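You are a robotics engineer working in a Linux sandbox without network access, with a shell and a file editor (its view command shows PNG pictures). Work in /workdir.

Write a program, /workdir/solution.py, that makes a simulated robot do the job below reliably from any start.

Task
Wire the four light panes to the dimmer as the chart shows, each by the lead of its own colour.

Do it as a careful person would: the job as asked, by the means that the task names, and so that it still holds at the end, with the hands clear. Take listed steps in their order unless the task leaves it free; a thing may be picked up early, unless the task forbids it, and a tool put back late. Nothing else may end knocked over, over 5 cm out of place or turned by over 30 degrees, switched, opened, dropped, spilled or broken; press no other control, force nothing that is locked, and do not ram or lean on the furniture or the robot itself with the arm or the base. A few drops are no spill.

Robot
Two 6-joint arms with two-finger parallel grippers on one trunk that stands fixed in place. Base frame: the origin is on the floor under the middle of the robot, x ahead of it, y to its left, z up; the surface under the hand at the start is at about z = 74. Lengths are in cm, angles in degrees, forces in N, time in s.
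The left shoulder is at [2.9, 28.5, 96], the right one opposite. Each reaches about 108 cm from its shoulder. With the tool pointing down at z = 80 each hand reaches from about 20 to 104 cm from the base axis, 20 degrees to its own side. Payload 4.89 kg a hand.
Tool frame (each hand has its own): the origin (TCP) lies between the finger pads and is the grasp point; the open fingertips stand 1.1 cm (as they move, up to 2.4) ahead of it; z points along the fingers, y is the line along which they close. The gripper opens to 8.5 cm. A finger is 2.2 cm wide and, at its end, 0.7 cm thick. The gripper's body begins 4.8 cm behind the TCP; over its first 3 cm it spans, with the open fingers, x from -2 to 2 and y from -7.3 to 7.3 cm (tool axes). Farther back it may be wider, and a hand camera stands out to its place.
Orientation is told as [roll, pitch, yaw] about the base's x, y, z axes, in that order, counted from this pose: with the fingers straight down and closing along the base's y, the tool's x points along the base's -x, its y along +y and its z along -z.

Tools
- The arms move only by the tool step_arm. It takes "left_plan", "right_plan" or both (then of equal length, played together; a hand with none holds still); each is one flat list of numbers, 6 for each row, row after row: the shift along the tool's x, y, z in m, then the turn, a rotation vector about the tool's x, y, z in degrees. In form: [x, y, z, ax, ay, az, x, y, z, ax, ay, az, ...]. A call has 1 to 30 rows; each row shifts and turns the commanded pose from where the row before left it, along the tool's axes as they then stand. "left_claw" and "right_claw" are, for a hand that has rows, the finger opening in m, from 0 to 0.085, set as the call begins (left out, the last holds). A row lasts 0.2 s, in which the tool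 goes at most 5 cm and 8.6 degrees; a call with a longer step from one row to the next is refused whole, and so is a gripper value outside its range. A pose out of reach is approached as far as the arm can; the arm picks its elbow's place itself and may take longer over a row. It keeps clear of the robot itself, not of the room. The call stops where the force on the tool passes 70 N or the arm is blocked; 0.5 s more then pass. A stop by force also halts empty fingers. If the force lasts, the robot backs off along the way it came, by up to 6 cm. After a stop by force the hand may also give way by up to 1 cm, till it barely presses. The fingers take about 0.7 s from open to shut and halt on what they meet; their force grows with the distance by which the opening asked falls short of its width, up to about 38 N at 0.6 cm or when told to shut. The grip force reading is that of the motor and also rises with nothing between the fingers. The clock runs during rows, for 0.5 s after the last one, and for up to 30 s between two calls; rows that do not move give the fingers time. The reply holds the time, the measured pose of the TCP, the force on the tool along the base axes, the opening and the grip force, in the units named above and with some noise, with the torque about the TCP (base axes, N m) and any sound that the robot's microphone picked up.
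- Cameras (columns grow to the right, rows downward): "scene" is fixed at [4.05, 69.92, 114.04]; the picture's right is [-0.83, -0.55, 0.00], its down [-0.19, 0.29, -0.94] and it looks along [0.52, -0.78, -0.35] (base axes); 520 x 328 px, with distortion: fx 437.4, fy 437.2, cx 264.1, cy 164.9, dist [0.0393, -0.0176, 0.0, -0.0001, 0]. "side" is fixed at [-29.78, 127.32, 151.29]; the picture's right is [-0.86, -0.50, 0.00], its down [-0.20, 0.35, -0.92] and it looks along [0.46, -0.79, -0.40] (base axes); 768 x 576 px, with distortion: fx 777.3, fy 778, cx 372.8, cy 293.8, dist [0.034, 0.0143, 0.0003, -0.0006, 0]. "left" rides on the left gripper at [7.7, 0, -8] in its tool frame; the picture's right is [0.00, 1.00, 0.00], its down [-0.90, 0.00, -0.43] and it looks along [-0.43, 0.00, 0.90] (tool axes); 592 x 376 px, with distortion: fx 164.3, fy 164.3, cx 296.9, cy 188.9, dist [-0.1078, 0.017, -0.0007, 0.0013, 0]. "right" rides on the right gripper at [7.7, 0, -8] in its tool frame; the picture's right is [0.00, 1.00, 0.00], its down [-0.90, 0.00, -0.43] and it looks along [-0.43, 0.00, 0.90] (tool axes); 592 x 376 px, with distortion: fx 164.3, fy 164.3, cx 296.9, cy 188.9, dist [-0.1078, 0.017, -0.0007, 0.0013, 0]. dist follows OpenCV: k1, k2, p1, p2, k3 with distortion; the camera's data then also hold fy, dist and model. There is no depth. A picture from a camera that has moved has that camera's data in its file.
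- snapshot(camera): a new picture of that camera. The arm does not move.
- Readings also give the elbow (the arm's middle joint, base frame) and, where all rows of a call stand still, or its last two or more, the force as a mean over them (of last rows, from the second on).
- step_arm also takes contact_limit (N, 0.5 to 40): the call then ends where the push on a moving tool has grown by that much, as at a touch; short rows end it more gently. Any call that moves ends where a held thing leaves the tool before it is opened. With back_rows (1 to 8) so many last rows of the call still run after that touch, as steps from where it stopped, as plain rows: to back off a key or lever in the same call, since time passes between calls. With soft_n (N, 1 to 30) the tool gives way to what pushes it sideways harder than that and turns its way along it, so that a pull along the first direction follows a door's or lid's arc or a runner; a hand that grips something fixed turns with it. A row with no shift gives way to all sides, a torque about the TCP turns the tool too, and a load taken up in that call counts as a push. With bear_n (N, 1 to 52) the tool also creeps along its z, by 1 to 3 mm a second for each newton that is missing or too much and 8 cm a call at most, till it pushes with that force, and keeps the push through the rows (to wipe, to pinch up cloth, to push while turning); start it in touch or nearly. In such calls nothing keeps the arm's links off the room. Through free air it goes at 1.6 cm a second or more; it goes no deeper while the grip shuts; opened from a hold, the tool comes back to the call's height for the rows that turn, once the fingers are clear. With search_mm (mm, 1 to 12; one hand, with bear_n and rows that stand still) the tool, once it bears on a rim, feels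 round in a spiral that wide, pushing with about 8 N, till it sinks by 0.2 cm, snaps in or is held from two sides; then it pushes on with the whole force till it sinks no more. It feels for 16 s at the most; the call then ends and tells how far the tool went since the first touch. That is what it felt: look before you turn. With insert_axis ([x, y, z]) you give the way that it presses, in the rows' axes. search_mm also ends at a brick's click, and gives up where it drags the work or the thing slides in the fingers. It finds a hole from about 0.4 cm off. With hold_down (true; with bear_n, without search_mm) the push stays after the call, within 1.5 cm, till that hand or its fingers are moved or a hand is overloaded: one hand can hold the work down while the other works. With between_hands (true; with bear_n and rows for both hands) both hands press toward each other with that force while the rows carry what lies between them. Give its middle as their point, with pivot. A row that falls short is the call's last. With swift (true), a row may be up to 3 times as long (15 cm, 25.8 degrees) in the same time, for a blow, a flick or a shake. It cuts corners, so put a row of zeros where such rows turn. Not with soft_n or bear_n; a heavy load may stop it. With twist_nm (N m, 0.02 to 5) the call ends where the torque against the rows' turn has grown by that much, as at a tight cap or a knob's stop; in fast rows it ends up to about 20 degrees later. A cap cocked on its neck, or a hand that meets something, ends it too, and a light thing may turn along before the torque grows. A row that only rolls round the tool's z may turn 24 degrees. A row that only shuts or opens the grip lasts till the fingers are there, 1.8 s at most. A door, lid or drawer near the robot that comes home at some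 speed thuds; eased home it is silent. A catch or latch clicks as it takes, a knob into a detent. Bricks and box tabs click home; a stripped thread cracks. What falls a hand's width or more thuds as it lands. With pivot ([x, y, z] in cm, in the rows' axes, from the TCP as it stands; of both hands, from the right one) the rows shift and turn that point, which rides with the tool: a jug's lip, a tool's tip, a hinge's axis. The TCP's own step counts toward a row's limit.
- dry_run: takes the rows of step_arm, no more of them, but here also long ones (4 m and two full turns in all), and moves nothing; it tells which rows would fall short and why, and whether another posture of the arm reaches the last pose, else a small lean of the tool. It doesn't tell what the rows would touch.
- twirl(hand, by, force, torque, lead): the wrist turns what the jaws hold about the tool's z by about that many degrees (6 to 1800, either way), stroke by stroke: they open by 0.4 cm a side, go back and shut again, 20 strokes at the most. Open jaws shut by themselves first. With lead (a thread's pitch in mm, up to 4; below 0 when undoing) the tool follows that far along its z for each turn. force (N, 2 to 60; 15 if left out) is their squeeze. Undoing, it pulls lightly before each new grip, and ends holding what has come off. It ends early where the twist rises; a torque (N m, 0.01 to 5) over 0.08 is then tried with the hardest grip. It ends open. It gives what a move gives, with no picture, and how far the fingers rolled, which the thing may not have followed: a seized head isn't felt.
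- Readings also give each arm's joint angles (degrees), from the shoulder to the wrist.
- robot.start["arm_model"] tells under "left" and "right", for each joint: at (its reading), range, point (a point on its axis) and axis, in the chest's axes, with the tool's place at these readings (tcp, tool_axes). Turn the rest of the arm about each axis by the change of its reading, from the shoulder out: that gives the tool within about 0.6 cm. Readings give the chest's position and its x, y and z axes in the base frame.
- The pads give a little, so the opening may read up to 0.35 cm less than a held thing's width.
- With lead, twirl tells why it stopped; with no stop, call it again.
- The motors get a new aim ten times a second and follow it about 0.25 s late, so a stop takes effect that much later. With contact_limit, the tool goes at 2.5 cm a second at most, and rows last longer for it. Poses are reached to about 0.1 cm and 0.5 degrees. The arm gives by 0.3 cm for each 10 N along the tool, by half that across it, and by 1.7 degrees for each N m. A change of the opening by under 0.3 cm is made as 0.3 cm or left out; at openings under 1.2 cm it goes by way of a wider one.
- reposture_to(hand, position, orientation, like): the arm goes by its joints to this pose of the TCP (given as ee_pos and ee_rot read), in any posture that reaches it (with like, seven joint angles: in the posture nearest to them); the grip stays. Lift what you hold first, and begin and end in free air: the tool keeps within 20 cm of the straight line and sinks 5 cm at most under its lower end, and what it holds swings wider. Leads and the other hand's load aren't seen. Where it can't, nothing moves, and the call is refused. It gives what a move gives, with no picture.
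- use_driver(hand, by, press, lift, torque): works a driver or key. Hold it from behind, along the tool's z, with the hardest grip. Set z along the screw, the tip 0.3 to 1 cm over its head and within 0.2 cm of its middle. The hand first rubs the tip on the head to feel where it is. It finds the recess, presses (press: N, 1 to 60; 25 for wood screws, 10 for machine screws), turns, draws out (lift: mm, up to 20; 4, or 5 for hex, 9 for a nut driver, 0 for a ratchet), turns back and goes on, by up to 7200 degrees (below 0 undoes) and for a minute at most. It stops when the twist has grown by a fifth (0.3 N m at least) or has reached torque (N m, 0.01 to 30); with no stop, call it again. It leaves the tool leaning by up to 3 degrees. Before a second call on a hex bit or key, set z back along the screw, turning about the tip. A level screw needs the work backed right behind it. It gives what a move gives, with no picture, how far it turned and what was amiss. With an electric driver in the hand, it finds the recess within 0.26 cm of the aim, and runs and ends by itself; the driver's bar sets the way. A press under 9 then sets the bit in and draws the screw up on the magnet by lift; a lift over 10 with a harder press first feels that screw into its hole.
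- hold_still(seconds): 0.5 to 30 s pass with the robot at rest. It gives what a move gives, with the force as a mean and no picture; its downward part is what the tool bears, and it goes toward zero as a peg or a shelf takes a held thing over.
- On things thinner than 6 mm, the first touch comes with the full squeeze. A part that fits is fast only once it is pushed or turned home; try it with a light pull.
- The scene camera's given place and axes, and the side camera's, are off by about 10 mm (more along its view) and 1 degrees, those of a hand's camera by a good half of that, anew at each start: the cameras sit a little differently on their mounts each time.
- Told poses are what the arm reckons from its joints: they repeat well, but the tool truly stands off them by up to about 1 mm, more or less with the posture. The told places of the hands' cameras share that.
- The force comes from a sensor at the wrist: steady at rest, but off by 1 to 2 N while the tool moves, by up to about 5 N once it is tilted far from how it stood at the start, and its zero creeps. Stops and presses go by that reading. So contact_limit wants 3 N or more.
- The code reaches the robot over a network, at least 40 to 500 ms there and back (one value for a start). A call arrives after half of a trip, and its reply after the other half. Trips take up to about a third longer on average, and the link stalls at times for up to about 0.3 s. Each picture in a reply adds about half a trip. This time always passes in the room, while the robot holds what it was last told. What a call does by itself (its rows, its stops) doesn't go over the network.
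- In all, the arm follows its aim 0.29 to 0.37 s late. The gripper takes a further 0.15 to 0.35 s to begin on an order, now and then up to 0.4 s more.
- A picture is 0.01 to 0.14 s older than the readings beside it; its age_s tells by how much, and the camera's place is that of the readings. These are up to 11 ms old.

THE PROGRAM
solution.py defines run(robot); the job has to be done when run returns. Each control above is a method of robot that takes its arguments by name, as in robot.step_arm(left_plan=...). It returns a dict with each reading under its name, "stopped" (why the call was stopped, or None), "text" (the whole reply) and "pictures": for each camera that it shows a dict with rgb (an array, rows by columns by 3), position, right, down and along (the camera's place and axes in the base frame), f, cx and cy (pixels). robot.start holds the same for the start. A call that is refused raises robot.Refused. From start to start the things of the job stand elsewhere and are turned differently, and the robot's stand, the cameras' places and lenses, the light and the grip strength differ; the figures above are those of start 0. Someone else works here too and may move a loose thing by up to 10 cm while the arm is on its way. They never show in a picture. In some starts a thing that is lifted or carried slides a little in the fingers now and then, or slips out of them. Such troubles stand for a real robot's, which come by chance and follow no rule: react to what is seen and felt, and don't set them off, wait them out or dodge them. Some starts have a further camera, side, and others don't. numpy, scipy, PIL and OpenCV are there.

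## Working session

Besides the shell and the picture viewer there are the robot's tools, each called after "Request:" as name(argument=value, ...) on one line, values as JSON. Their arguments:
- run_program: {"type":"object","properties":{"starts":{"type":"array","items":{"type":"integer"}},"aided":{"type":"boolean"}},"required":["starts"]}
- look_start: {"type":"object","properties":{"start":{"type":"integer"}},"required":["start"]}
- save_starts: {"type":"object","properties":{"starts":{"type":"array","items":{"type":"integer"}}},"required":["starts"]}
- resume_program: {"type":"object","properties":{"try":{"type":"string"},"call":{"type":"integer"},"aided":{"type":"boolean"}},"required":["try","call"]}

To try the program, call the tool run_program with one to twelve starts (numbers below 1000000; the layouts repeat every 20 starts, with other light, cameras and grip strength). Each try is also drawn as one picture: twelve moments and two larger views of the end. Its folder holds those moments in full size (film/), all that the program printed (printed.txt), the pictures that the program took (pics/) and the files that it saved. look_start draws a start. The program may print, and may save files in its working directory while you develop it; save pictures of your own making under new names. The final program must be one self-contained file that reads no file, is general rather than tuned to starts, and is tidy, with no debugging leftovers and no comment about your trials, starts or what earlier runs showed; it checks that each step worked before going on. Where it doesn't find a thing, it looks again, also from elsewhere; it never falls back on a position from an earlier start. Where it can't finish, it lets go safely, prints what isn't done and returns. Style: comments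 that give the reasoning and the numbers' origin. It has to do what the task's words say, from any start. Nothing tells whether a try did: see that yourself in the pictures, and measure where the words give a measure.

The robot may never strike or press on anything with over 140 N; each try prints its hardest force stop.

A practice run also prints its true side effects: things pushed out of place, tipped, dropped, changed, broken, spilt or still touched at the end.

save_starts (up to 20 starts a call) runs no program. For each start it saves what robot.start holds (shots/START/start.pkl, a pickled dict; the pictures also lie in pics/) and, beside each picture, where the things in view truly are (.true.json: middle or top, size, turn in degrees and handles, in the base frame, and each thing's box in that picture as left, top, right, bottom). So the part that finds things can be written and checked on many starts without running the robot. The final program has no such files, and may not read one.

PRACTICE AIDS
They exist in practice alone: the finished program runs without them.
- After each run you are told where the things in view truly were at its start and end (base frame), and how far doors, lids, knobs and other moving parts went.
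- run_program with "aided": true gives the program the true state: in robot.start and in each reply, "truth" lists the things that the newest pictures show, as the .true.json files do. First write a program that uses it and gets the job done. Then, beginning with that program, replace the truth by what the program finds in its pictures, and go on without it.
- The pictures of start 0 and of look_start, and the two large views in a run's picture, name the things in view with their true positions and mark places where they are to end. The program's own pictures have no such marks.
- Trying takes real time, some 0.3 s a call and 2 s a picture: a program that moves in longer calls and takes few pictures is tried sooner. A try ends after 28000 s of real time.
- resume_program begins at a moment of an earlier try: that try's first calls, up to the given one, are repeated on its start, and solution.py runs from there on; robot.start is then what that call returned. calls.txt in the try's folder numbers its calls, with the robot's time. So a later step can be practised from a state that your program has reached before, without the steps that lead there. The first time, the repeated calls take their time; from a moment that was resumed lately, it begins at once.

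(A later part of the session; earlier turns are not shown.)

Request:
run_program(starts=[0,1,2,3,4,5,6,7,8,9,10,11], aided=true)

```text
start 0: the program ran to its end; ended at 34 s after 31 calls; force stops 0; side effects: none; picture: runs/006_start0/film.png
truly, at the start (base frame, cm): green lead middle [50.3, -19.3, 74.3]; green plug middle [45.2, -5.6, 74.5], turned -157.0 degrees; green plug middle [50.0, -4.9, 74.5], turned -173.0 degrees; amber lead middle [41.4, 29.2, 74.2]; amber plug middle [34.2, 16.6, 74.5], turned -8.0 degrees; amber plug middle [38.7, 14.9, 74.5], turned -16.0 degrees; red lead middle [43.6, 16.9, 74.2]; red plug middle [41.2, 2.5, 74.5], turned 38.0 degrees; red plug middle [45.4, 4.8, 74.5], turned 40.0 degrees; blue lead middle [44.3, -23.5, 74.3]; blue plug middle [35.6, -11.8, 74.5], turned 27.0 degrees; blue plug middle [40.0, -9.7, 74.5], turned 25.0 degrees; red and blue screen middle [64.3, -23.9, 83.9], turned -85.0 degrees; green and amber screen middle [65.6, 23.7, 83.9], turned -90.0 degrees; dimmer middle [64.1, -0.5, 77.3], turned -91.0 degrees; wiring chart middle [84.9, 5.3, 91.3], turned -87.0 degrees
truly, at the end (base frame, cm): green lead middle [50.3, -19.3, 74.3]; green plug middle [45.2, -5.6, 74.5], turned -157.0 degrees; green plug middle [50.0, -4.9, 74.5], turned -173.0 degrees; amber lead middle [41.4, 29.2, 74.2]; amber plug middle [34.2, 16.6, 74.5], turned -8.0 degrees; amber plug middle [38.7, 14.9, 74.5], turned -16.0 degrees; red lead middle [43.6, 16.9, 74.2]; red plug middle [41.2, 2.5, 74.5], turned 38.0 degrees; red plug middle [45.4, 4.8, 74.5], turned 40.0 degrees; blue lead middle [44.3, -23.5, 74.3]; blue plug middle [35.6, -11.8, 74.5], turned 27.0 degrees; blue plug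 middle [40.0, -9.7, 74.5], turned 25.0 degrees; red and blue screen middle [64.3, -23.9, 83.9], turned -85.0 degrees; green and amber screen middle [65.6, 23.7, 83.9], turned -90.0 degrees; brass thumb nut middle [60.0, 43.0, 74.7], turned 90.0 degrees; brass thumb nut middle [65.5, 40.0, 74.7], turned 90.0 degrees
go left [53.73 -0.5  83.18] {} -> [53.73, -0.51, 83.17] [0.2, -40.2, 0.1] F [-2.9, -0.8, -0.5] gap 8.53 0.0 stop None t 9.6 [] 0.5
go left [53.25  3.95 83.86] {} -> [53.3, 3.96, 83.89] [-0.4, -40.1, -34.8] F [-1.4, 0.5, -0.6] gap 8.53 0.1 stop None t 11.4 [] 0.4
go left [53.25 -4.95 83.86] {} -> [53.21, -4.99, 83.81] [0.0, -40.0, 34.8] F [-4.0, -2.8, -0.9] gap 8.53 0.0 stop None t 14.1 [] 0.6
go left [50.77 -0.5  83.96] {} -> [50.85, -0.49, 84.01] [0.6, -57.7, -0.1] F [-4.4, -2.2, -1.1] gap 8.53 0.1 stop None t 15.9 [] 0.4
go left [54.55 -0.5  84.68] {} -> [54.48, -0.45, 84.67] [-0.1, -15.2, -0.2] F [-0.8, -0.7, -0.3] gap 8.53 0.1 stop None t 17.9 [] 0.4
go left [ 40  30 100] {} -> [40.02, 29.93, 99.97] [-0.6, -10.1, 0.0] F [-0.7, -1.3, -1.2] gap 8.53 0.1 stop None t 20.7 [] 0.6
go right [53.73 -0.5  83.18] {} -> [53.73, -0.48, 83.23] [-0.1, -40.1, 0.2] F [-1.6, -2.4, -0.3] gap 8.53 0.0 stop None t 23.4 [] 0.6
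go right [53.25 -4.95 83.86] {} -> [53.25, -4.99, 83.89] [-0.3, -40.3, 35.4] F [-0.6, -0.9, -0.9] gap 8.53 0.2 stop None t 25.2 [] 0.4
go right [53.25  3.95 83.86] {} -> [53.31, 3.99, 83.81] [-0.1, -39.9, -35.1] F [-1.9, -2.2, -1.1] gap 8.53 0.1 stop None t 27.8 [] 0.5
go right [50.77 -0.5  83.96] {} -> [50.74, -0.48, 83.95] [0.2, -57.7, -0.3] F [-1.9, -2.5, -0.7] gap 8.53 0.0 stop None t 29.5 [] 0.4
go right [54.55 -0.5  84.68] {} -> [54.52, -0.5, 84.7] [0.0, -15.2, 0.0] F [-1.2, -0.4, -0.6] gap 8.53 0.1 stop None t 31.6 [] 0.4
go right [ 40 -30 100] {} -> [40.06, -30.02, 100.06] [-0.1, -10.4, 0.2] F [-0.6, 0.0, -0.6] gap 8.53 0.1 stop None t 34.4 [] 0.6

start 1: the program ran to its end; ended at 43 s after 31 calls; force stops 0; side effects: none; picture: runs/006_start1/film.png
truly, at the start (base frame, cm): green lead middle [42.3, -21.2, 74.3]; green plug middle [45.2, -7.3, 74.5], turned 158.0 degrees; green plug middle [50.0, -8.4, 74.5], turned -15.0 degrees; amber lead middle [25.0, 18.3, 74.1]; amber plug middle [29.0, 4.3, 74.5], turned -155.0 degrees; amber plug middle [33.3, 6.4, 74.5], turned -155.0 degrees; red lead middle [44.5, 23.8, 74.2]; red plug middle [43.1, 9.3, 74.5], turned 18.0 degrees; red plug middle [47.9, 9.6, 74.5], turned 9.0 degrees; blue lead middle [38.0, -16.1, 74.3]; blue plug middle [35.1, -1.9, 74.5], turned -178.0 degrees; blue plug middle [39.8, -1.6, 74.5], turned -177.0 degrees; red and blue screen middle [58.4, -23.3, 83.9], turned -85.0 degrees; green and amber screen middle [60.1, 23.0, 83.9], turned -95.0 degrees; brass thumb nut middle [60.5, 40.0, 74.7], turned 90.0 degrees; dimmer middle [59.9, -0.2, 77.3], turned -89.0 degrees
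truly, at the end (base frame, cm): green lead middle [42.3, -21.2, 74.3]; green plug middle [45.2, -7.3, 74.5], turned 158.0 degrees; green plug middle [50.0, -8.4, 74.5], turned -15.0 degrees; amber lead middle [25.0, 18.3, 74.1]; amber plug middle [29.0, 4.3, 74.5], turned -155.0 degrees; amber plug middle [33.3, 6.4, 74.5], turned -155.0 degrees; red lead middle [44.5, 23.8, 74.2]; red plug middle [43.1, 9.3, 74.5], turned 18.0 degrees; red plug middle [47.9, 9.6, 74.5], turned 9.0 degrees; blue lead middle [38.0, -16.1, 74.3]; blue plug middle [35.1, -1.9, 74.5], turned -178.0 degrees; blue plug middle [39.8, -1.6, 74.5], turned -177.0 degrees; red and blue screen middle [58.4, -23.3, 83.9], turned -85.0 degrees; green and amber screen middle [60.1, 23.0, 83.9], turned -95.0 degrees; brass thumb nut middle [55.0, 43.0, 74.7], turned 90.0 degrees; brass thumb nut middle [60.5, 40.0, 74.7], turned 90.0 degrees
go left [49.53 -0.2  83.18] {} -> [49.57, -0.21, 83.25] [0.0, -40.2, 0.1] F [-3.1, 4.1, 0.7] gap 8.52 0.1 stop None t 12.1 [] 0.5
go left [49.05  4.25 83.86] {} -> [49.07, 4.24, 83.85] [-0.3, -40.2, -35.0] F [-2.1, 2.6, 0.2] gap 8.52 0.0 stop None t 14.4 [] 0.5
go left [49.05 -4.65 83.86] {} -> [49.05, -4.61, 83.79] [0.3, -40.0, 34.8] F [-3.4, 2.8, 0.3] gap 8.52 0.1 stop None t 17.6 [] 0.7
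go left [46.57 -0.2  83.96] {} -> [46.62, -0.19, 83.98] [0.0, -57.9, 0.2] F [-4.5, 4.2, 0.2] gap 8.52 0.1 stop None t 19.9 [] 0.4
go left [50.35 -0.2  84.68] {} -> [50.33, -0.2, 84.69] [0.3, -15.3, 0.0] F [-0.9, 1.2, 0.0] gap 8.52 0.1 stop None t 22.5 [] 0.5
go left [ 40  30 100] {} -> [40.11, 30.1, 99.94] [-0.2, -10.1, -0.1] F [-0.3, 0.3, 0.5] gap 8.52 0.0 stop None t 25.8 [] 0.7
go right [49.53 -0.2  83.18] {} -> [49.46, -0.31, 83.02] [-0.7, -39.8, 0.2] F [1.6, -0.2, 0.6] gap 8.52 0.1 stop None t 28.8 [] 0.6
go right [49.05 -4.65 83.86] {} -> [49.06, -4.66, 83.86] [-0.1, -40.1, 35.5] F [1.2, 0.1, -0.1] gap 8.52 0.0 stop None t 31.1 [] 0.4
go right [49.05  4.25 83.86] {} -> [49.06, 4.31, 83.82] [0.3, -40.0, -35.2] F [1.1, 0.7, 0.5] gap 8.52 0.1 stop None t 34.3 [] 0.6
go right [46.57 -0.2  83.96] {} -> [46.54, -0.19, 84.0] [0.5, -57.6, -0.5] F [1.8, 0.1, 0.3] gap 8.52 0.0 stop None t 36.6 [] 0.4
go right [50.35 -0.2  84.68] {} -> [50.35, -0.24, 84.65] [-0.3, -15.2, -0.1] F [0.4, 0.1, 0.2] gap 8.52 0.1 stop None t 39.3 [] 0.5
go right [ 40 -30 100] {} -> [40.03, -29.96, 99.96] [0.2, -10.0, 0.1] F [0.8, 0.6, -0.3] gap 8.52 0.1 stop None t 42.4 [] 0.6

start 2: the program ran to its end; ended at 35 s after 31 calls; force stops 0; side effects: none; picture: runs/006_start2/film.png
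truly, at the start (base frame, cm): green lead middle [43.0, -26.3, 74.3]; green plug middle [46.3, -12.1, 74.5], turned 158.0 degrees; green plug middle [50.7, -13.9, 74.5], turned 156.0 degrees; amber lead middle [37.0, 20.1, 74.3]; amber plug middle [28.5, 8.0, 74.5], turned 155.0 degrees; amber plug middle [33.2, 6.2, 74.5], turned 159.0 degrees; red lead middle [42.8, 15.1, 74.2]; red plug middle [40.5, 0.8, 74.5], turned 4.0 degrees; red plug middle [45.3, 0.7, 74.5], turned 10.0 degrees; blue lead middle [39.9, -23.7, 74.3]; blue plug middle [29.9, -13.0, 74.5], turned 34.0 degrees; blue plug middle [34.0, -10.4, 74.5], turned 34.0 degrees; green and amber screen middle [56.0, 24.8, 83.9], turned -100.0 degrees; red and blue screen middle [61.0, -24.0, 83.9], turned -90.0 degrees; brass thumb nut middle [60.5, 40.0, 74.7], turned 90.0 degrees; wiring chart middle [77.0, 8.6, 91.3], turned -91.0 degrees
truly, at the end (base frame, cm): green lead middle [43.0, -26.3, 74.3]; green plug middle [46.3, -12.1, 74.5], turned 158.0 degrees; green plug middle [50.7, -13.9, 74.5], turned 156.0 degrees; amber lead middle [37.0, 20.1, 74.3]; amber plug middle [28.5, 8.0, 74.5], turned 155.0 degrees; amber plug middle [33.2, 6.2, 74.5], turned 159.0 degrees; red lead middle [42.8, 15.1, 74.2]; red plug middle [40.5, 0.8, 74.5], turned 4.0 degrees; red plug middle [45.3, 0.7, 74.5], turned 10.0 degrees; blue lead middle [39.9, -23.7, 74.3]; blue plug middle [29.9, -13.0, 74.5], turned 34.0 degrees; blue plug middle [34.0, -10.4, 74.5], turned 34.0 degrees; green and amber screen middle [56.0, 24.8, 83.9], turned -100.0 degrees; red and blue screen middle [61.0, -24.0, 83.9], turned -90.0 degrees; brass thumb nut middle [55.0, 43.0, 74.7], turned 90.0 degrees; brass thumb nut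 middle [60.5, 40.0, 74.7], turned 90.0 degrees
go left [47.13  0.6  83.18] {} -> [47.15, 0.58, 83.17] [0.4, -40.0, -0.3] F [1.6, 0.1, -2.0] gap 8.53 0.0 stop None t 9.7 [] 0.5
go left [46.65  5.05 83.86] {} -> [46.64, 5.06, 83.86] [-0.2, -40.2, -34.7] F [1.8, -0.1, -2.7] gap 8.53 0.0 stop None t 11.5 [] 0.4
go left [46.65 -3.85 83.86] {} -> [46.63, -3.86, 83.79] [0.0, -40.1, 35.0] F [1.0, 0.3, -0.9] gap 8.53 0.2 stop None t 14.2 [] 0.6
go left [44.17  0.6  83.96] {} -> [44.21, 0.6, 84.04] [0.0, -57.7, -0.3] F [2.0, -0.2, -2.8] gap 8.53 0.1 stop None t 16.0 [] 0.4
go left [47.95  0.6  84.68] {} -> [47.96, 0.63, 84.66] [0.0, -15.3, -0.1] F [0.7, -0.1, -1.2] gap 8.53 0.0 stop None t 18.1 [] 0.4
go left [ 40  30 100] {} -> [39.89, 29.94, 100.0] [-0.4, -10.3, 0.2] F [0.8, 0.0, -0.4] gap 8.53 0.0 stop None t 20.7 [] 0.6
go right [47.13  0.6  83.18] {} -> [47.15, 0.57, 83.15] [-0.1, -39.7, -0.2] F [1.7, 0.0, 0.3] gap 8.53 0.2 stop None t 23.5 [] 0.7
go right [46.65 -3.85 83.86] {} -> [46.69, -3.79, 83.98] [0.0, -40.6, 35.1] F [2.0, 0.9, -2.7] gap 8.53 0.1 stop None t 25.3 [] 0.4
go right [46.65  5.05 83.86] {} -> [46.67, 5.01, 83.76] [-0.6, -40.2, -34.7] F [0.9, -1.1, 1.9] gap 8.53 0.2 stop None t 28.0 [] 0.6
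go right [44.17  0.6  83.96] {} -> [44.17, 0.57, 83.89] [0.8, -57.6, -0.5] F [2.8, -0.3, 0.0] gap 8.53 0.1 stop None t 29.8 [] 0.4
go right [47.95  0.6  84.68] {} -> [47.94, 0.59, 84.76] [-0.5, -15.3, 0.2] F [0.2, 0.3, -0.3] gap 8.53 0.1 stop None t 31.9 [] 0.5
go right [ 40 -30 100] {} -> [39.96, -29.97, 99.86] [0.5, -10.0, -0.1] F [0.2, 0.3, -0.2] gap 8.53 0.1 stop None t 34.5 [] 0.6

start 3: the program ran to its end; ended at 33 s after 31 calls; force stops 0; side effects: none; picture: runs/006_start3/film.png
truly, at the start (base frame, cm): green lead middle [41.9, -18.9, 74.2]; green plug middle [40.2, -4.4, 74.5], turned 143.0 degrees; green plug middle [45.0, -4.6, 74.5], turned 2.0 degrees; amber lead middle [38.5, 22.4, 74.3]; amber plug middle [31.2, 9.6, 74.5], turned 151.0 degrees; amber plug middle [36.2, 8.2, 74.5], turned 162.0 degrees; red lead middle [46.1, 24.7, 74.2]; red plug middle [43.2, 10.6, 74.5], turned 3.0 degrees; red plug middle [47.9, 10.2, 74.5], turned 2.0 degrees; blue lead middle [31.6, -25.6, 74.2]; blue plug middle [31.0, -11.1, 74.5], turned 144.0 degrees; blue plug middle [35.8, -11.7, 74.5], turned -4.0 degrees; green and amber screen middle [57.7, 23.8, 83.9], turned -96.0 degrees; red and blue screen middle [58.2, -24.3, 83.9], turned -88.0 degrees; brass thumb nut middle [60.5, 40.0, 74.7], turned 90.0 degrees; dimmer middle [58.5, -0.4, 77.3], turned -92.0 degrees
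truly, at the end (base frame, cm): green lead middle [41.9, -18.9, 74.2]; green plug middle [40.2, -4.4, 74.5], turned 143.0 degrees; green plug middle [45.0, -4.6, 74.5], turned 2.0 degrees; amber lead middle [38.5, 22.4, 74.3]; amber plug middle [31.2, 9.6, 74.5], turned 151.0 degrees; amber plug middle [36.2, 8.2, 74.5], turned 162.0 degrees; red lead middle [46.1, 24.7, 74.2]; red plug middle [43.2, 10.6, 74.5], turned 3.0 degrees; red plug middle [47.9, 10.2, 74.5], turned 2.0 degrees; blue lead middle [31.6, -25.6, 74.2]; blue plug middle [31.0, -11.1, 74.5], turned 144.0 degrees; blue plug middle [35.8, -11.7, 74.5], turned -4.0 degrees; green and amber screen middle [57.7, 23.8, 83.9], turned -96.0 degrees; red and blue screen middle [58.2, -24.3, 83.9], turned -88.0 degrees; brass thumb nut middle [55.0, 43.0, 74.7], turned 90.0 degrees; brass thumb nut middle [60.5, 40.0, 74.7], turned 90.0 degrees
go left [48.13 -0.4  83.18] {} -> [48.07, -0.47, 83.13] [0.1, -40.2, 0.1] F [0.2, 0.2, -0.7] gap 8.53 0.2 stop None t 8.8 [] 0.5
go left [47.65  4.05 83.86] {} -> [47.69, 4.01, 83.93] [-0.1, -40.3, -35.1] F [0.5, 1.0, 0.3] gap 8.53 0.0 stop None t 10.6 [] 0.4
go left [47.65 -4.85 83.86] {} -> [47.69, -4.84, 83.85] [0.0, -39.8, 35.0] F [0.7, -0.4, -2.2] gap 8.53 0.1 stop None t 13.2 [] 0.6
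go left [45.17 -0.4  83.96] {} -> [45.12, -0.37, 83.98] [-0.2, -57.7, 0.1] F [0.7, 1.3, -0.9] gap 8.53 0.1 stop None t 14.9 [] 0.4
go left [48.95 -0.4  84.68] {} -> [48.96, -0.38, 84.69] [0.3, -15.0, -0.3] F [0.0, -0.1, -0.8] gap 8.53 0.0 stop None t 16.9 [] 0.5
go left [ 40  30 100] {} -> [39.86, 30.01, 99.89] [-0.4, -10.4, 0.0] F [0.2, -0.4, 0.1] gap 8.53 0.0 stop None t 19.4 [] 0.6
go right [48.13 -0.4  83.18] {} -> [48.11, -0.44, 83.08] [-0.2, -39.9, -0.2] F [-1.5, -0.4, 2.0] gap 8.53 0.0 stop None t 22.1 [] 0.8
go right [47.65 -4.85 83.86] {} -> [47.76, -4.86, 83.93] [-0.2, -40.2, 35.4] F [-0.8, 0.3, 0.3] gap 8.53 0.1 stop None t 23.9 [] 0.4
go right [47.65  4.05 83.86] {} -> [47.64, 4.06, 83.85] [-0.1, -39.8, -34.9] F [-1.5, 0.3, 1.2] gap 8.53 0.0 stop None t 26.6 [] 0.6
go right [45.17 -0.4  83.96] {} -> [45.18, -0.43, 83.88] [-0.2, -57.8, 0.2] F [-1.1, -0.4, 1.5] gap 8.53 0.1 stop None t 28.4 [] 0.4
go right [48.95 -0.4  84.68] {} -> [48.95, -0.35, 84.76] [0.2, -15.4, -0.4] F [-0.4, -0.5, 0.2] gap 8.53 0.0 stop None t 30.4 [] 0.4
go right [ 40 -30 100] {} -> [40.09, -30.03, 100.07] [0.3, -10.1, 0.3] F [0.2, -0.1, 0.1] gap 8.53 0.1 stop None t 32.9 [] 0.6

start 4: the program ran to its end; ended at 36 s after 31 calls; force stops 0; side effects: none; picture: runs/006_start4/film.png
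truly, at the start (base frame, cm): green lead middle [41.4, -29.3, 74.3]; green plug middle [42.1, -14.8, 74.5], turned -11.0 degrees; green plug middle [46.8, -15.7, 74.5], turned -7.0 degrees; amber lead middle [39.4, 14.3, 74.2]; amber plug middle [29.8, 3.5, 74.5], turned -6.0 degrees; amber plug middle [33.7, 0.8, 74.5], turned -16.0 degrees; red lead middle [44.8, 19.6, 74.3]; red plug middle [40.0, 5.9, 74.6], turned -25.0 degrees; red plug middle [44.7, 5.0, 74.5], turned -7.0 degrees; blue lead middle [39.2, -31.8, 74.4]; blue plug middle [33.0, -18.5, 74.5], turned 38.0 degrees; blue plug middle [37.7, -17.5, 74.6], turned 10.0 degrees; green and amber screen middle [57.7, 23.7, 83.9], turned -84.0 degrees; red and blue screen middle [57.1, -23.5, 83.9], turned -103.0 degrees; dimmer middle [60.5, 0.7, 77.3], turned -87.0 degrees; wiring chart middle [80.7, 0.0, 91.3], turned -101.0 degrees
truly, at the end (base frame, cm): green lead middle [41.4, -29.3, 74.3]; green plug middle [42.1, -14.8, 74.5], turned -11.0 degrees; green plug middle [46.8, -15.7, 74.5], turned -7.0 degrees; amber lead middle [39.4, 14.3, 74.2]; amber plug middle [29.8, 3.5, 74.5], turned -6.0 degrees; amber plug middle [33.7, 0.8, 74.5], turned -16.0 degrees; red lead middle [44.8, 19.6, 74.3]; red plug middle [40.0, 5.9, 74.6], turned -25.0 degrees; red plug middle [44.7, 5.0, 74.5], turned -7.0 degrees; blue lead middle [39.2, -31.8, 74.4]; blue plug middle [33.0, -18.5, 74.5], turned 38.0 degrees; blue plug middle [37.7, -17.5, 74.6], turned 10.0 degrees; red and blue screen middle [57.1, -23.5, 83.9], turned -103.0 degrees; green and amber screen middle [57.7, 23.7, 83.9], turned -84.0 degrees; brass thumb nut middle [55.0, 43.0, 74.7], turned 90.0 degrees; brass thumb nut middle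 [60.5, 40.0, 74.7], turned 90.0 degrees
go left [50.13  0.7  83.18] {} -> [50.09, 0.69, 83.13] [-0.1, -40.3, 0.3] F [2.7, -0.7, -1.7] gap 8.52 0.1 stop None t 9.7 [] 0.5
go left [49.65  5.15 83.86] {} -> [49.65, 5.11, 83.93] [0.1, -40.1, -35.3] F [3.1, -0.9, -1.2] gap 8.52 0.0 stop None t 11.8 [] 0.4
go left [49.65 -3.75 83.86] {} -> [49.74, -3.73, 83.88] [0.0, -40.0, 35.1] F [1.6, -0.6, -0.9] gap 8.52 0.0 stop None t 14.5 [] 0.6
go left [47.17  0.7  83.96] {} -> [47.16, 0.64, 84.01] [-0.2, -57.6, 0.1] F [4.0, -1.1, -2.1] gap 8.52 0.0 stop None t 16.5 [] 0.4
go left [50.95  0.7  84.68] {} -> [50.92, 0.75, 84.62] [0.2, -15.1, 0.0] F [0.4, 0.0, -0.8] gap 8.52 0.1 stop None t 18.6 [] 0.4
go left [ 40  30 100] {} -> [39.99, 29.99, 99.93] [-0.5, -10.3, 0.0] F [0.2, -0.2, -0.4] gap 8.52 0.0 stop None t 21.4 [] 0.6
go right [50.13  0.7  83.18] {} -> [50.08, 0.63, 83.01] [-0.3, -39.6, 0.2] F [-1.6, 1.1, -1.4] gap 8.52 0.1 stop None t 24.2 [] 0.6
go right [49.65 -3.75 83.86] {} -> [49.71, -3.75, 83.87] [0.0, -40.2, 35.1] F [-1.6, 0.4, -1.9] gap 8.52 0.0 stop None t 26.2 [] 0.4
go right [49.65  5.15 83.86] {} -> [49.71, 5.19, 83.85] [0.2, -40.2, -35.5] F [-0.5, 1.0, -1.0] gap 8.52 0.1 stop None t 29.0 [] 0.6
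go right [47.17  0.7  83.96] {} -> [47.17, 0.64, 83.99] [-0.1, -57.8, 0.3] F [-2.6, 2.2, -1.6] gap 8.52 0.0 stop None t 30.9 [] 0.4
go right [50.95  0.7  84.68] {} -> [50.93, 0.75, 84.63] [-0.3, -15.1, 0.0] F [-0.1, 0.4, -1.2] gap 8.52 0.0 stop None t 33.0 [] 0.4
go right [ 40 -30 100] {} -> [40.03, -30.07, 99.84] [0.4, -10.2, -0.2] F [-0.1, 0.4, -0.9] gap 8.52 0.0 stop None t 36.0 [] 0.6

start 5: the program ran to its end; ended at 36 s after 31 calls; force stops 0; side effects: none; picture: runs/006_start5/film.png
truly, at the start (base frame, cm): green lead middle [45.7, -25.3, 74.2]; green plug middle [38.9, -13.3, 74.5], turned -164.0 degrees; green plug middle [42.8, -10.6, 74.5], turned 36.0 degrees; amber lead middle [41.0, 15.0, 74.2]; amber plug middle [31.6, 3.9, 74.5], turned -18.0 degrees; amber plug middle [35.7, 1.5, 74.5], turned -26.0 degrees; red lead middle [52.3, 21.6, 74.2]; red plug middle [49.2, 7.3, 74.5], turned 47.0 degrees; red plug middle [54.0, 7.1, 74.5], turned 0.0 degrees; blue lead middle [23.8, -25.9, 73.9]; blue plug middle [25.8, -11.5, 74.5], turned -18.0 degrees; blue plug middle [30.4, -13.0, 74.5], turned -18.0 degrees; green and amber screen middle [56.1, 24.9, 84.0], turned -67.0 degrees; red and blue screen middle [58.4, -23.4, 83.9], turned -88.0 degrees; dimmer middle [61.0, 0.0, 77.3], turned -90.0 degrees; brass thumb nut middle [60.5, 40.0, 74.7], turned 90.0 degrees
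truly, at the end (base frame, cm): green lead middle [45.7, -25.3, 74.2]; green plug middle [38.9, -13.3, 74.5], turned -164.0 degrees; green plug middle [42.8, -10.6, 74.5], turned 36.0 degrees; amber lead middle [41.0, 15.0, 74.2]; amber plug middle [31.6, 3.9, 74.5], turned -18.0 degrees; amber plug middle [35.7, 1.5, 74.5], turned -26.0 degrees; red lead middle [52.3, 21.6, 74.2]; red plug middle [49.2, 7.3, 74.5], turned 47.0 degrees; red plug middle [54.0, 7.1, 74.5], turned 0.0 degrees; blue lead middle [23.8, -25.9, 73.9]; blue plug middle [25.8, -11.5, 74.5], turned -18.0 degrees; blue plug middle [30.4, -13.0, 74.5], turned -18.0 degrees; green and amber screen middle [56.1, 24.9, 84.0], turned -67.0 degrees; red and blue screen middle [58.4, -23.4, 83.9], turned -88.0 degrees; brass thumb nut middle [55.0, 43.0, 74.7], turned 90.0 degrees; brass thumb nut middle [60.5, 40.0, 74.7], turned 90.0 degrees
go left [50.63  0.   83.18] {} -> [50.66, 0.11, 83.14] [0.2, -39.9, 0.4] F [-0.4, -0.1, 0.5] gap 8.53 0.0 stop None t 9.7 [] 0.5
go left [50.15  4.45 83.86] {} -> [50.16, 4.42, 83.88] [-0.2, -40.0, -35.3] F [-0.3, -1.2, -0.1] gap 8.53 0.0 stop None t 11.6 [] 0.4
go left [50.15 -4.45 83.86] {} -> [50.18, -4.46, 83.9] [-0.3, -40.2, 35.3] F [-0.6, 0.5, 0.1] gap 8.53 0.1 stop None t 14.6 [] 0.6
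go left [47.67  0.   83.96] {} -> [47.66, 0.04, 83.98] [0.3, -57.4, -0.3] F [-0.4, -0.6, -0.2] gap 8.53 0.0 stop None t 16.6 [] 0.4
go left [51.45  0.   84.68] {} -> [51.49, -0.03, 84.7] [-0.1, -15.2, 0.1] F [-0.5, -0.2, 0.2] gap 8.53 0.1 stop None t 18.8 [] 0.5
go left [ 40  30 100] {} -> [39.98, 30.06, 99.93] [-0.1, -10.2, -0.2] F [0.2, -0.2, 0.1] gap 8.53 0.0 stop None t 21.6 [] 0.6
go right [50.63  0.   83.18] {} -> [50.61, -0.0, 83.16] [-0.2, -39.9, 0.1] F [0.6, 1.1, -0.2] gap 8.53 0.1 stop None t 24.4 [] 0.6
go right [50.15 -4.45 83.86] {} -> [50.21, -4.5, 83.85] [-0.3, -40.3, 35.2] F [0.1, 1.8, 0.6] gap 8.53 0.1 stop None t 26.4 [] 0.5
go right [50.15  4.45 83.86] {} -> [50.12, 4.49, 83.87] [0.2, -39.9, -35.0] F [0.3, 0.5, -0.9] gap 8.53 0.0 stop None t 29.1 [] 0.6
go right [47.67  0.   83.96] {} -> [47.64, -0.04, 84.0] [-0.4, -57.6, 0.2] F [-0.2, 1.3, -0.9] gap 8.53 0.0 stop None t 31.0 [] 0.4
go right [51.45  0.   84.68] {} -> [51.48, 0.01, 84.67] [0.1, -15.4, -0.3] F [0.1, 0.8, -0.3] gap 8.53 0.1 stop None t 33.2 [] 0.5
go right [ 40 -30 100] {} -> [40.16, -30.02, 100.06] [-0.1, -10.1, 0.4] F [0.2, 0.4, -0.1] gap 8.53 0.1 stop None t 36.1 [] 0.7

start 6: the program ran to its end; ended at 37 s after 31 calls; force stops 0; side effects: none; picture: runs/006_start6/film.png
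truly, at the start (base frame, cm): green lead middle [48.5, -19.1, 74.3]; green plug middle [47.3, -5.6, 74.6], turned -109.0 degrees; green plug middle [52.1, -4.2, 74.6], turned -178.0 degrees; amber lead middle [36.8, 27.0, 74.2]; amber plug middle [34.6, 12.6, 74.5], turned 14.0 degrees; amber plug middle [39.4, 12.6, 74.5], turned 5.0 degrees; red lead middle [48.0, 26.5, 74.2]; red plug middle [45.5, 12.1, 74.5], turned 13.0 degrees; red plug middle [50.3, 12.1, 74.5], turned 5.0 degrees; blue lead middle [48.9, -7.6, 74.2]; blue plug middle [38.4, 2.5, 74.5], turned 37.0 degrees; blue plug middle [42.3, 5.4, 74.5], turned 42.0 degrees; red and blue screen middle [61.6, -23.9, 83.9], turned -98.0 degrees; green and amber screen middle [63.4, 24.4, 83.9], turned -103.0 degrees; dimmer middle [62.2, 0.2, 77.3], turned -95.0 degrees; brass thumb nut middle [65.5, 40.0, 74.7], turned 90.0 degrees
truly, at the end (base frame, cm): green lead middle [48.5, -19.1, 74.3]; green plug middle [47.3, -5.6, 74.6], turned -109.0 degrees; green plug middle [52.1, -4.2, 74.6], turned -178.0 degrees; amber lead middle [36.8, 27.0, 74.2]; amber plug middle [34.6, 12.6, 74.5], turned 14.0 degrees; amber plug middle [39.4, 12.6, 74.5], turned 5.0 degrees; red lead middle [48.0, 26.5, 74.2]; red plug middle [45.5, 12.1, 74.5], turned 13.0 degrees; red plug middle [50.3, 12.1, 74.5], turned 5.0 degrees; blue lead middle [48.9, -7.6, 74.2]; blue plug middle [38.4, 2.5, 74.5], turned 37.0 degrees; blue plug middle [42.3, 5.4, 74.5], turned 42.0 degrees; red and blue screen middle [61.6, -23.9, 83.9], turned -98.0 degrees; green and amber screen middle [63.4, 24.4, 83.9], turned -103.0 degrees; brass thumb nut middle [60.0, 43.0, 74.7], turned 90.0 degrees; brass thumb nut middle [65.5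, 40.0, 74.7], turned 90.0 degrees
go left [51.83  0.2  83.18] {} -> [51.95, 0.28, 83.14] [0.5, -40.2, 0.1] F [-0.3, 0.3, -0.3] gap 8.53 0.1 stop None t 10.2 [] 0.5
go left [51.35  4.65 83.86] {} -> [51.35, 4.65, 83.87] [-0.3, -40.3, -35.1] F [-0.6, 0.0, -0.3] gap 8.53 0.1 stop None t 12.3 [] 0.4
go left [51.35 -4.25 83.86] {} -> [51.32, -4.29, 83.84] [0.3, -40.1, 34.8] F [-0.2, 0.9, -0.7] gap 8.53 0.0 stop None t 15.2 [] 0.6
go left [48.87  0.2  83.96] {} -> [48.88, 0.19, 83.96] [0.1, -57.9, -0.3] F [-0.3, 0.1, -0.2] gap 8.53 0.1 stop None t 17.2 [] 0.4
go left [52.65  0.2  84.68] {} -> [52.7, 0.18, 84.71] [0.0, -15.2, 0.1] F [0.1, -0.2, -0.3] gap 8.53 0.1 stop None t 19.6 [] 0.5
go left [ 40  30 100] {} -> [39.97, 30.04, 99.86] [-0.3, -10.1, 0.0] F [0.0, 0.0, -0.3] gap 8.53 0.0 stop None t 22.4 [] 0.6
go right [51.83  0.2  83.18] {} -> [51.9, 0.1, 83.12] [-0.1, -39.8, -0.2] F [-1.2, 1.8, -0.6] gap 8.53 0.0 stop None t 25.3 [] 0.9
go right [51.35 -4.25 83.86] {} -> [51.43, -4.23, 83.95] [-0.1, -40.4, 35.3] F [-0.6, 1.6, 0.1] gap 8.53 0.1 stop None t 27.3 [] 0.5
go right [51.35  4.65 83.86] {} -> [51.38, 4.63, 83.76] [-0.1, -39.9, -35.0] F [-1.4, 1.8, -0.6] gap 8.53 0.0 stop None t 30.1 [] 0.6
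go right [48.87  0.2  83.96] {} -> [48.89, 0.2, 84.0] [0.3, -57.7, -0.6] F [-1.5, 2.9, -0.7] gap 8.53 0.0 stop None t 32.2 [] 0.5
go right [52.65  0.2  84.68] {} -> [52.58, 0.19, 84.69] [-0.4, -15.2, 0.1] F [-0.5, 0.2, -0.6] gap 8.53 0.0 stop None t 34.4 [] 0.5
go right [ 40 -30 100] {} -> [40.12, -30.06, 99.83] [0.6, -10.1, -0.1] F [-0.2, 0.4, -0.4] gap 8.53 0.1 stop None t 37.4 [] 0.6

start 7: the program ran to its end; ended at 45 s after 31 calls; force stops 0; side effects: none; picture: runs/006_start7/film.png
truly, at the start (base frame, cm): green lead middle [35.0, -25.4, 74.3]; green plug middle [39.4, -11.8, 74.5], turned 160.0 degrees; green plug middle [43.9, -13.5, 74.5], turned 145.0 degrees; amber lead middle [25.5, 28.4, 74.2]; amber plug middle [28.0, 14.0, 74.5], turned -161.0 degrees; amber plug middle [32.5, 15.7, 74.5], turned -161.0 degrees; red lead middle [52.7, 18.1, 74.2]; red plug middle [46.5, 5.0, 74.5], turned -2.0 degrees; red plug middle [51.1, 3.6, 74.5], turned -12.0 degrees; blue lead middle [33.3, -18.5, 74.2]; blue plug middle [30.8, -3.6, 74.5], turned 175.0 degrees; blue plug middle [35.5, -4.7, 74.5], turned 0.0 degrees; green and amber screen middle [57.0, 22.8, 84.0], turned -79.0 degrees; red and blue screen middle [53.1, -23.7, 83.9], turned -91.0 degrees; wiring chart middle [78.8, -8.1, 91.3], turned -79.0 degrees; dimmer middle [59.2, -1.0, 77.3], turned -95.0 degrees
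truly, at the end (base frame, cm): green lead middle [35.0, -25.4, 74.3]; green plug middle [39.4, -11.8, 74.5], turned 160.0 degrees; green plug middle [43.9, -13.5, 74.5], turned 145.0 degrees; amber lead middle [25.5, 28.4, 74.2]; amber plug middle [28.0, 14.0, 74.5], turned -161.0 degrees; amber plug middle [32.5, 15.7, 74.5], turned -161.0 degrees; red lead middle [52.7, 18.1, 74.2]; red plug middle [46.5, 5.0, 74.5], turned -2.0 degrees; red plug middle [51.1, 3.6, 74.5], turned -12.0 degrees; blue lead middle [33.3, -18.5, 74.2]; blue plug middle [30.8, -3.6, 74.5], turned 175.0 degrees; blue plug middle [35.5, -4.7, 74.5], turned 0.0 degrees; red and blue screen middle [53.1, -23.7, 83.9], turned -91.0 degrees; green and amber screen middle [57.0, 22.8, 84.0], turned -79.0 degrees; brass thumb nut middle [55.0, 43.0, 74.7], turned 90.0 degrees; brass thumb nut middle [60.5, 40.0, 74.7], turned 90.0 degrees
go left [48.83 -1.   83.18] {} -> [48.79, -0.92, 83.12] [0.3, -40.3, -0.1] F [-1.4, 0.2, 1.0] gap 8.52 0.0 stop None t 12.6 [] 0.5
go left [48.35  3.45 83.86] {} -> [48.34, 3.39, 83.87] [-0.2, -40.0, -35.0] F [-0.4, -0.9, 0.5] gap 8.52 0.0 stop None t 15.2 [] 0.5
go left [48.35 -5.45 83.86] {} -> [48.37, -5.44, 83.88] [0.2, -39.8, 34.9] F [-1.0, -0.5, 1.0] gap 8.52 0.1 stop None t 18.6 [] 0.6
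go left [45.87 -1.   83.96] {} -> [45.88, -0.99, 83.97] [0.0, -58.0, -0.1] F [-0.6, -0.2, 0.0] gap 8.52 0.1 stop None t 21.2 [] 0.4
go left [49.65 -1.   84.68] {} -> [49.68, -0.99, 84.66] [0.0, -15.2, 0.2] F [-0.6, 0.5, -0.1] gap 8.52 0.1 stop None t 23.9 [] 0.5
go left [ 40  30 100] {} -> [40.1, 30.03, 99.97] [-0.4, -10.0, 0.1] F [-1.4, -0.6, 0.9] gap 8.52 0.0 stop None t 27.3 [] 0.6
go right [48.83 -1.   83.18] {} -> [48.84, -1.07, 83.0] [-0.3, -39.6, -0.1] F [-2.9, 0.4, 0.6] gap 8.52 0.1 stop None t 30.3 [] 0.7
go right [48.35 -5.45 83.86] {} -> [48.37, -5.43, 83.95] [0.0, -40.3, 34.8] F [-3.0, 0.9, -0.9] gap 8.52 0.0 stop None t 32.8 [] 0.5
go right [48.35  3.45 83.86] {} -> [48.3, 3.39, 83.82] [0.2, -39.8, -34.9] F [-2.4, 1.1, 2.0] gap 8.52 0.1 stop None t 36.2 [] 0.6
go right [45.87 -1.   83.96] {} -> [45.93, -0.98, 84.0] [-0.3, -57.9, 0.0] F [-3.9, 2.2, 0.7] gap 8.52 0.0 stop None t 38.8 [] 0.5
go right [49.65 -1.   84.68] {} -> [49.66, -0.91, 84.69] [0.1, -15.0, 0.1] F [-0.8, 0.3, -0.5] gap 8.52 0.0 stop None t 41.6 [] 0.5
go right [ 40 -30 100] {} -> [40.02, -30.04, 99.99] [0.0, -10.0, 0.3] F [-1.9, 0.9, -0.5] gap 8.52 0.0 stop None t 45.1 [] 0.6

start 8: the program ran to its end; ended at 36 s after 31 calls; force stops 0; side effects: none; picture: runs/006_start8/film.png
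truly, at the start (base frame, cm): green lead middle [36.8, -25.4, 74.4]; green plug middle [42.1, -12.0, 74.5], turned 156.0 degrees; green plug middle [45.9, -14.2, 74.6], turned -25.0 degrees; amber lead middle [50.8, 10.0, 74.2]; amber plug middle [41.1, -0.9, 74.5], turned -26.0 degrees; amber plug middle [45.2, -3.4, 74.5], turned -28.0 degrees; red lead middle [41.3, 28.6, 74.2]; red plug middle [40.6, 14.1, 74.5], turned 21.0 degrees; red plug middle [45.4, 14.6, 74.5], turned 13.0 degrees; blue lead middle [35.6, -26.7, 74.3]; blue plug middle [27.0, -14.8, 74.5], turned 117.0 degrees; blue plug middle [31.3, -13.1, 74.5], turned 22.0 degrees; green and amber screen middle [56.6, 24.1, 84.0], turned -77.0 degrees; red and blue screen middle [60.4, -24.5, 83.9], turned -91.0 degrees; wiring chart middle [78.1, -10.1, 91.3], turned -88.0 degrees; brass thumb nut middle [60.5, 40.0, 74.7], turned 90.0 degrees
truly, at the end (base frame, cm): green lead middle [36.8, -25.4, 74.4]; green plug middle [42.1, -12.0, 74.5], turned 156.0 degrees; green plug middle [45.9, -14.2, 74.6], turned -25.0 degrees; amber lead middle [50.8, 10.0, 74.2]; amber plug middle [41.1, -0.9, 74.5], turned -26.0 degrees; amber plug middle [45.2, -3.4, 74.5], turned -28.0 degrees; red lead middle [41.3, 28.6, 74.2]; red plug middle [40.6, 14.1, 74.5], turned 21.0 degrees; red plug middle [45.4, 14.6, 74.5], turned 13.0 degrees; blue lead middle [35.6, -26.7, 74.3]; blue plug middle [27.0, -14.8, 74.5], turned 117.0 degrees; blue plug middle [31.3, -13.1, 74.5], turned 22.0 degrees; green and amber screen middle [56.6, 24.1, 84.0], turned -77.0 degrees; red and blue screen middle [60.4, -24.5, 83.9], turned -91.0 degrees; brass thumb nut middle [55.0, 43.0, 74.7], turned 90.0 degrees; brass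 thumb nut middle [60.5, 40.0, 74.7], turned 90.0 degrees
go left [48.83 -0.3  83.18] {} -> [48.89, -0.26, 83.09] [0.4, -40.2, -0.1] F [0.6, 1.5, -1.3] gap 8.53 0.1 stop None t 10.3 [] 0.5
go left [48.35  4.15 83.86] {} -> [48.32, 4.12, 83.98] [-0.2, -40.0, -35.0] F [0.8, 1.3, -0.6] gap 8.53 0.1 stop None t 12.3 [] 0.4
go left [48.35 -4.75 83.86] {} -> [48.39, -4.79, 83.79] [-0.2, -40.0, 35.3] F [0.3, 1.5, -0.8] gap 8.53 0.1 stop None t 15.0 [] 0.6
go left [45.87 -0.3  83.96] {} -> [45.87, -0.26, 83.94] [-0.1, -57.7, -0.1] F [1.5, 1.5, -1.6] gap 8.53 0.0 stop None t 17.0 [] 0.4
go left [49.65 -0.3  84.68] {} -> [49.59, -0.3, 84.71] [0.3, -15.2, -0.1] F [0.2, 0.4, -0.4] gap 8.53 0.2 stop None t 19.1 [] 0.5
go left [ 40  30 100] {} -> [40.04, 29.96, 99.91] [-0.3, -9.9, 0.0] F [0.3, 0.4, -0.5] gap 8.53 0.0 stop None t 21.9 [] 0.6
go right [48.83 -0.3  83.18] {} -> [48.74, -0.4, 83.07] [-0.2, -40.0, 0.2] F [0.8, -1.3, -1.5] gap 8.53 0.1 stop None t 24.6 [] 0.6
go right [48.35 -4.75 83.86] {} -> [48.38, -4.68, 83.93] [-0.4, -40.1, 35.1] F [0.4, 0.0, -0.3] gap 8.53 0.0 stop None t 26.5 [] 0.4
go right [48.35  4.15 83.86] {} -> [48.32, 4.14, 83.8] [0.0, -40.0, -34.7] F [1.4, -1.8, -2.5] gap 8.53 0.1 stop None t 29.3 [] 0.6
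go right [45.87 -0.3  83.96] {} -> [45.85, -0.35, 84.03] [0.6, -57.7, -0.6] F [1.1, -2.2, -1.7] gap 8.53 0.0 stop None t 31.2 [] 0.4
go right [49.65 -0.3  84.68] {} -> [49.68, -0.26, 84.65] [-0.2, -15.2, 0.0] F [1.0, -0.1, -0.3] gap 8.53 0.1 stop None t 33.3 [] 0.4
go right [ 40 -30 100] {} -> [40.04, -29.97, 99.95] [0.1, -10.2, 0.1] F [0.7, 0.5, -0.8] gap 8.53 0.2 stop None t 36.1 [] 0.6

start 9: the program ran to its end; ended at 39 s after 31 calls; force stops 0; side effects: none; picture: runs/006_start9/film.png
truly, at the start (base frame, cm): green lead middle [45.4, -21.9, 74.2]; green plug middle [42.7, -7.5, 74.5], turned 146.0 degrees; green plug middle [47.5, -7.4, 74.5], turned 5.0 degrees; amber lead middle [28.0, 23.8, 74.3]; amber plug middle [28.0, 8.6, 74.5], turned 12.0 degrees; amber plug middle [31.0, 10.7, 74.5], turned -172.0 degrees; red lead middle [34.6, 17.3, 74.2]; red plug middle [38.8, 3.4, 74.5], turned 28.0 degrees; red plug middle [43.1, 5.4, 74.5], turned 32.0 degrees; blue lead middle [23.1, -15.2, 72.9]; blue plug middle [26.9, -1.2, 74.5], turned -28.0 degrees; blue plug middle [31.1, -3.7, 74.5], turned -27.0 degrees; red and blue screen middle [56.2, -23.2, 83.9], turned -83.0 degrees; green and amber screen middle [59.7, 23.3, 83.9], turned -93.0 degrees; wiring chart middle [76.7, -6.2, 91.3], turned -98.0 degrees; brass thumb nut middle [60.5, 40.0, 74.7], turned 90.0 degrees
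truly, at the end (base frame, cm): green lead middle [45.4, -21.9, 74.2]; green plug middle [42.7, -7.5, 74.5], turned 146.0 degrees; green plug middle [47.5, -7.4, 74.5], turned 5.0 degrees; amber lead middle [28.0, 23.8, 74.3]; amber plug middle [28.0, 8.6, 74.5], turned 12.0 degrees; amber plug middle [31.0, 10.7, 74.5], turned -172.0 degrees; red lead middle [34.6, 17.3, 74.2]; red plug middle [38.8, 3.4, 74.5], turned 28.0 degrees; red plug middle [43.1, 5.4, 74.5], turned 32.0 degrees; blue lead middle [23.1, -15.2, 72.9]; blue plug middle [26.9, -1.2, 74.5], turned -28.0 degrees; blue plug middle [31.1, -3.7, 74.5], turned -27.0 degrees; red and blue screen middle [56.2, -23.2, 83.9], turned -83.0 degrees; green and amber screen middle [59.7, 23.3, 83.9], turned -93.0 degrees; brass thumb nut middle [55.0, 43.0, 74.7], turned 90.0 degrees; brass thumb nut middle [60.5, 40.0, 74.7], turned 90.0 degrees
go left [49.33 -0.3  83.18] {} -> [49.39, -0.23, 83.14] [0.3, -40.0, -0.1] F [-0.7, 0.1, -0.2] gap 8.53 0.2 stop None t 10.7 [] 0.5
go left [48.85  4.15 83.86] {} -> [48.82, 4.11, 83.92] [-0.3, -40.4, -34.5] F [-0.6, -0.3, -1.0] gap 8.53 0.0 stop None t 12.9 [] 0.5
go left [48.85 -4.75 83.86] {} -> [48.85, -4.74, 83.83] [0.8, -40.3, 34.4] F [-0.7, 0.1, -0.3] gap 8.53 0.1 stop None t 15.8 [] 0.6
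go left [46.37 -0.3  83.96] {} -> [46.37, -0.33, 83.95] [-0.8, -58.1, 0.6] F [-0.7, 0.4, -1.3] gap 8.53 0.1 stop None t 18.0 [] 0.6
go left [50.15 -0.3  84.68] {} -> [50.13, -0.3, 84.66] [-0.1, -14.9, 0.3] F [0.1, 0.0, -0.4] gap 8.53 0.0 stop None t 20.3 [] 0.5
go left [ 40  30 100] {} -> [40.09, 29.94, 100.06] [0.0, -10.2, -0.1] F [-0.1, 0.1, -0.2] gap 8.53 0.1 stop None t 23.3 [] 0.6
go right [49.33 -0.3  83.18] {} -> [49.32, -0.39, 82.96] [-0.5, -39.5, 0.0] F [-0.3, 2.2, 0.0] gap 8.53 0.0 stop None t 26.1 [] 0.9
go right [48.85 -4.75 83.86] {} -> [48.9, -4.72, 83.9] [0.0, -40.5, 35.1] F [0.8, 2.1, -0.8] gap 8.53 0.1 stop None t 28.2 [] 0.4
go right [48.85  4.15 83.86] {} -> [48.78, 4.13, 83.79] [-0.2, -39.9, -34.8] F [-0.7, 2.4, 0.3] gap 8.53 0.0 stop None t 31.2 [] 0.7
go right [46.37 -0.3  83.96] {} -> [46.44, -0.36, 83.96] [-0.2, -57.7, 0.1] F [-0.3, 3.3, -0.1] gap 8.53 0.1 stop None t 33.3 [] 0.4
go right [50.15 -0.3  84.68] {} -> [50.11, -0.27, 84.69] [0.2, -15.4, 0.0] F [-0.6, 1.2, 0.3] gap 8.53 0.0 stop None t 35.7 [] 0.6
go right [ 40 -30 100] {} -> [40.08, -29.93, 100.13] [0.0, -10.2, 0.2] F [0.3, 0.9, 0.3] gap 8.53 0.1 stop None t 38.6 [] 0.6

start 10: the program ran to its end; ended at 46 s after 31 calls; force stops 0; side effects: none; picture: runs/006_start10/film.png
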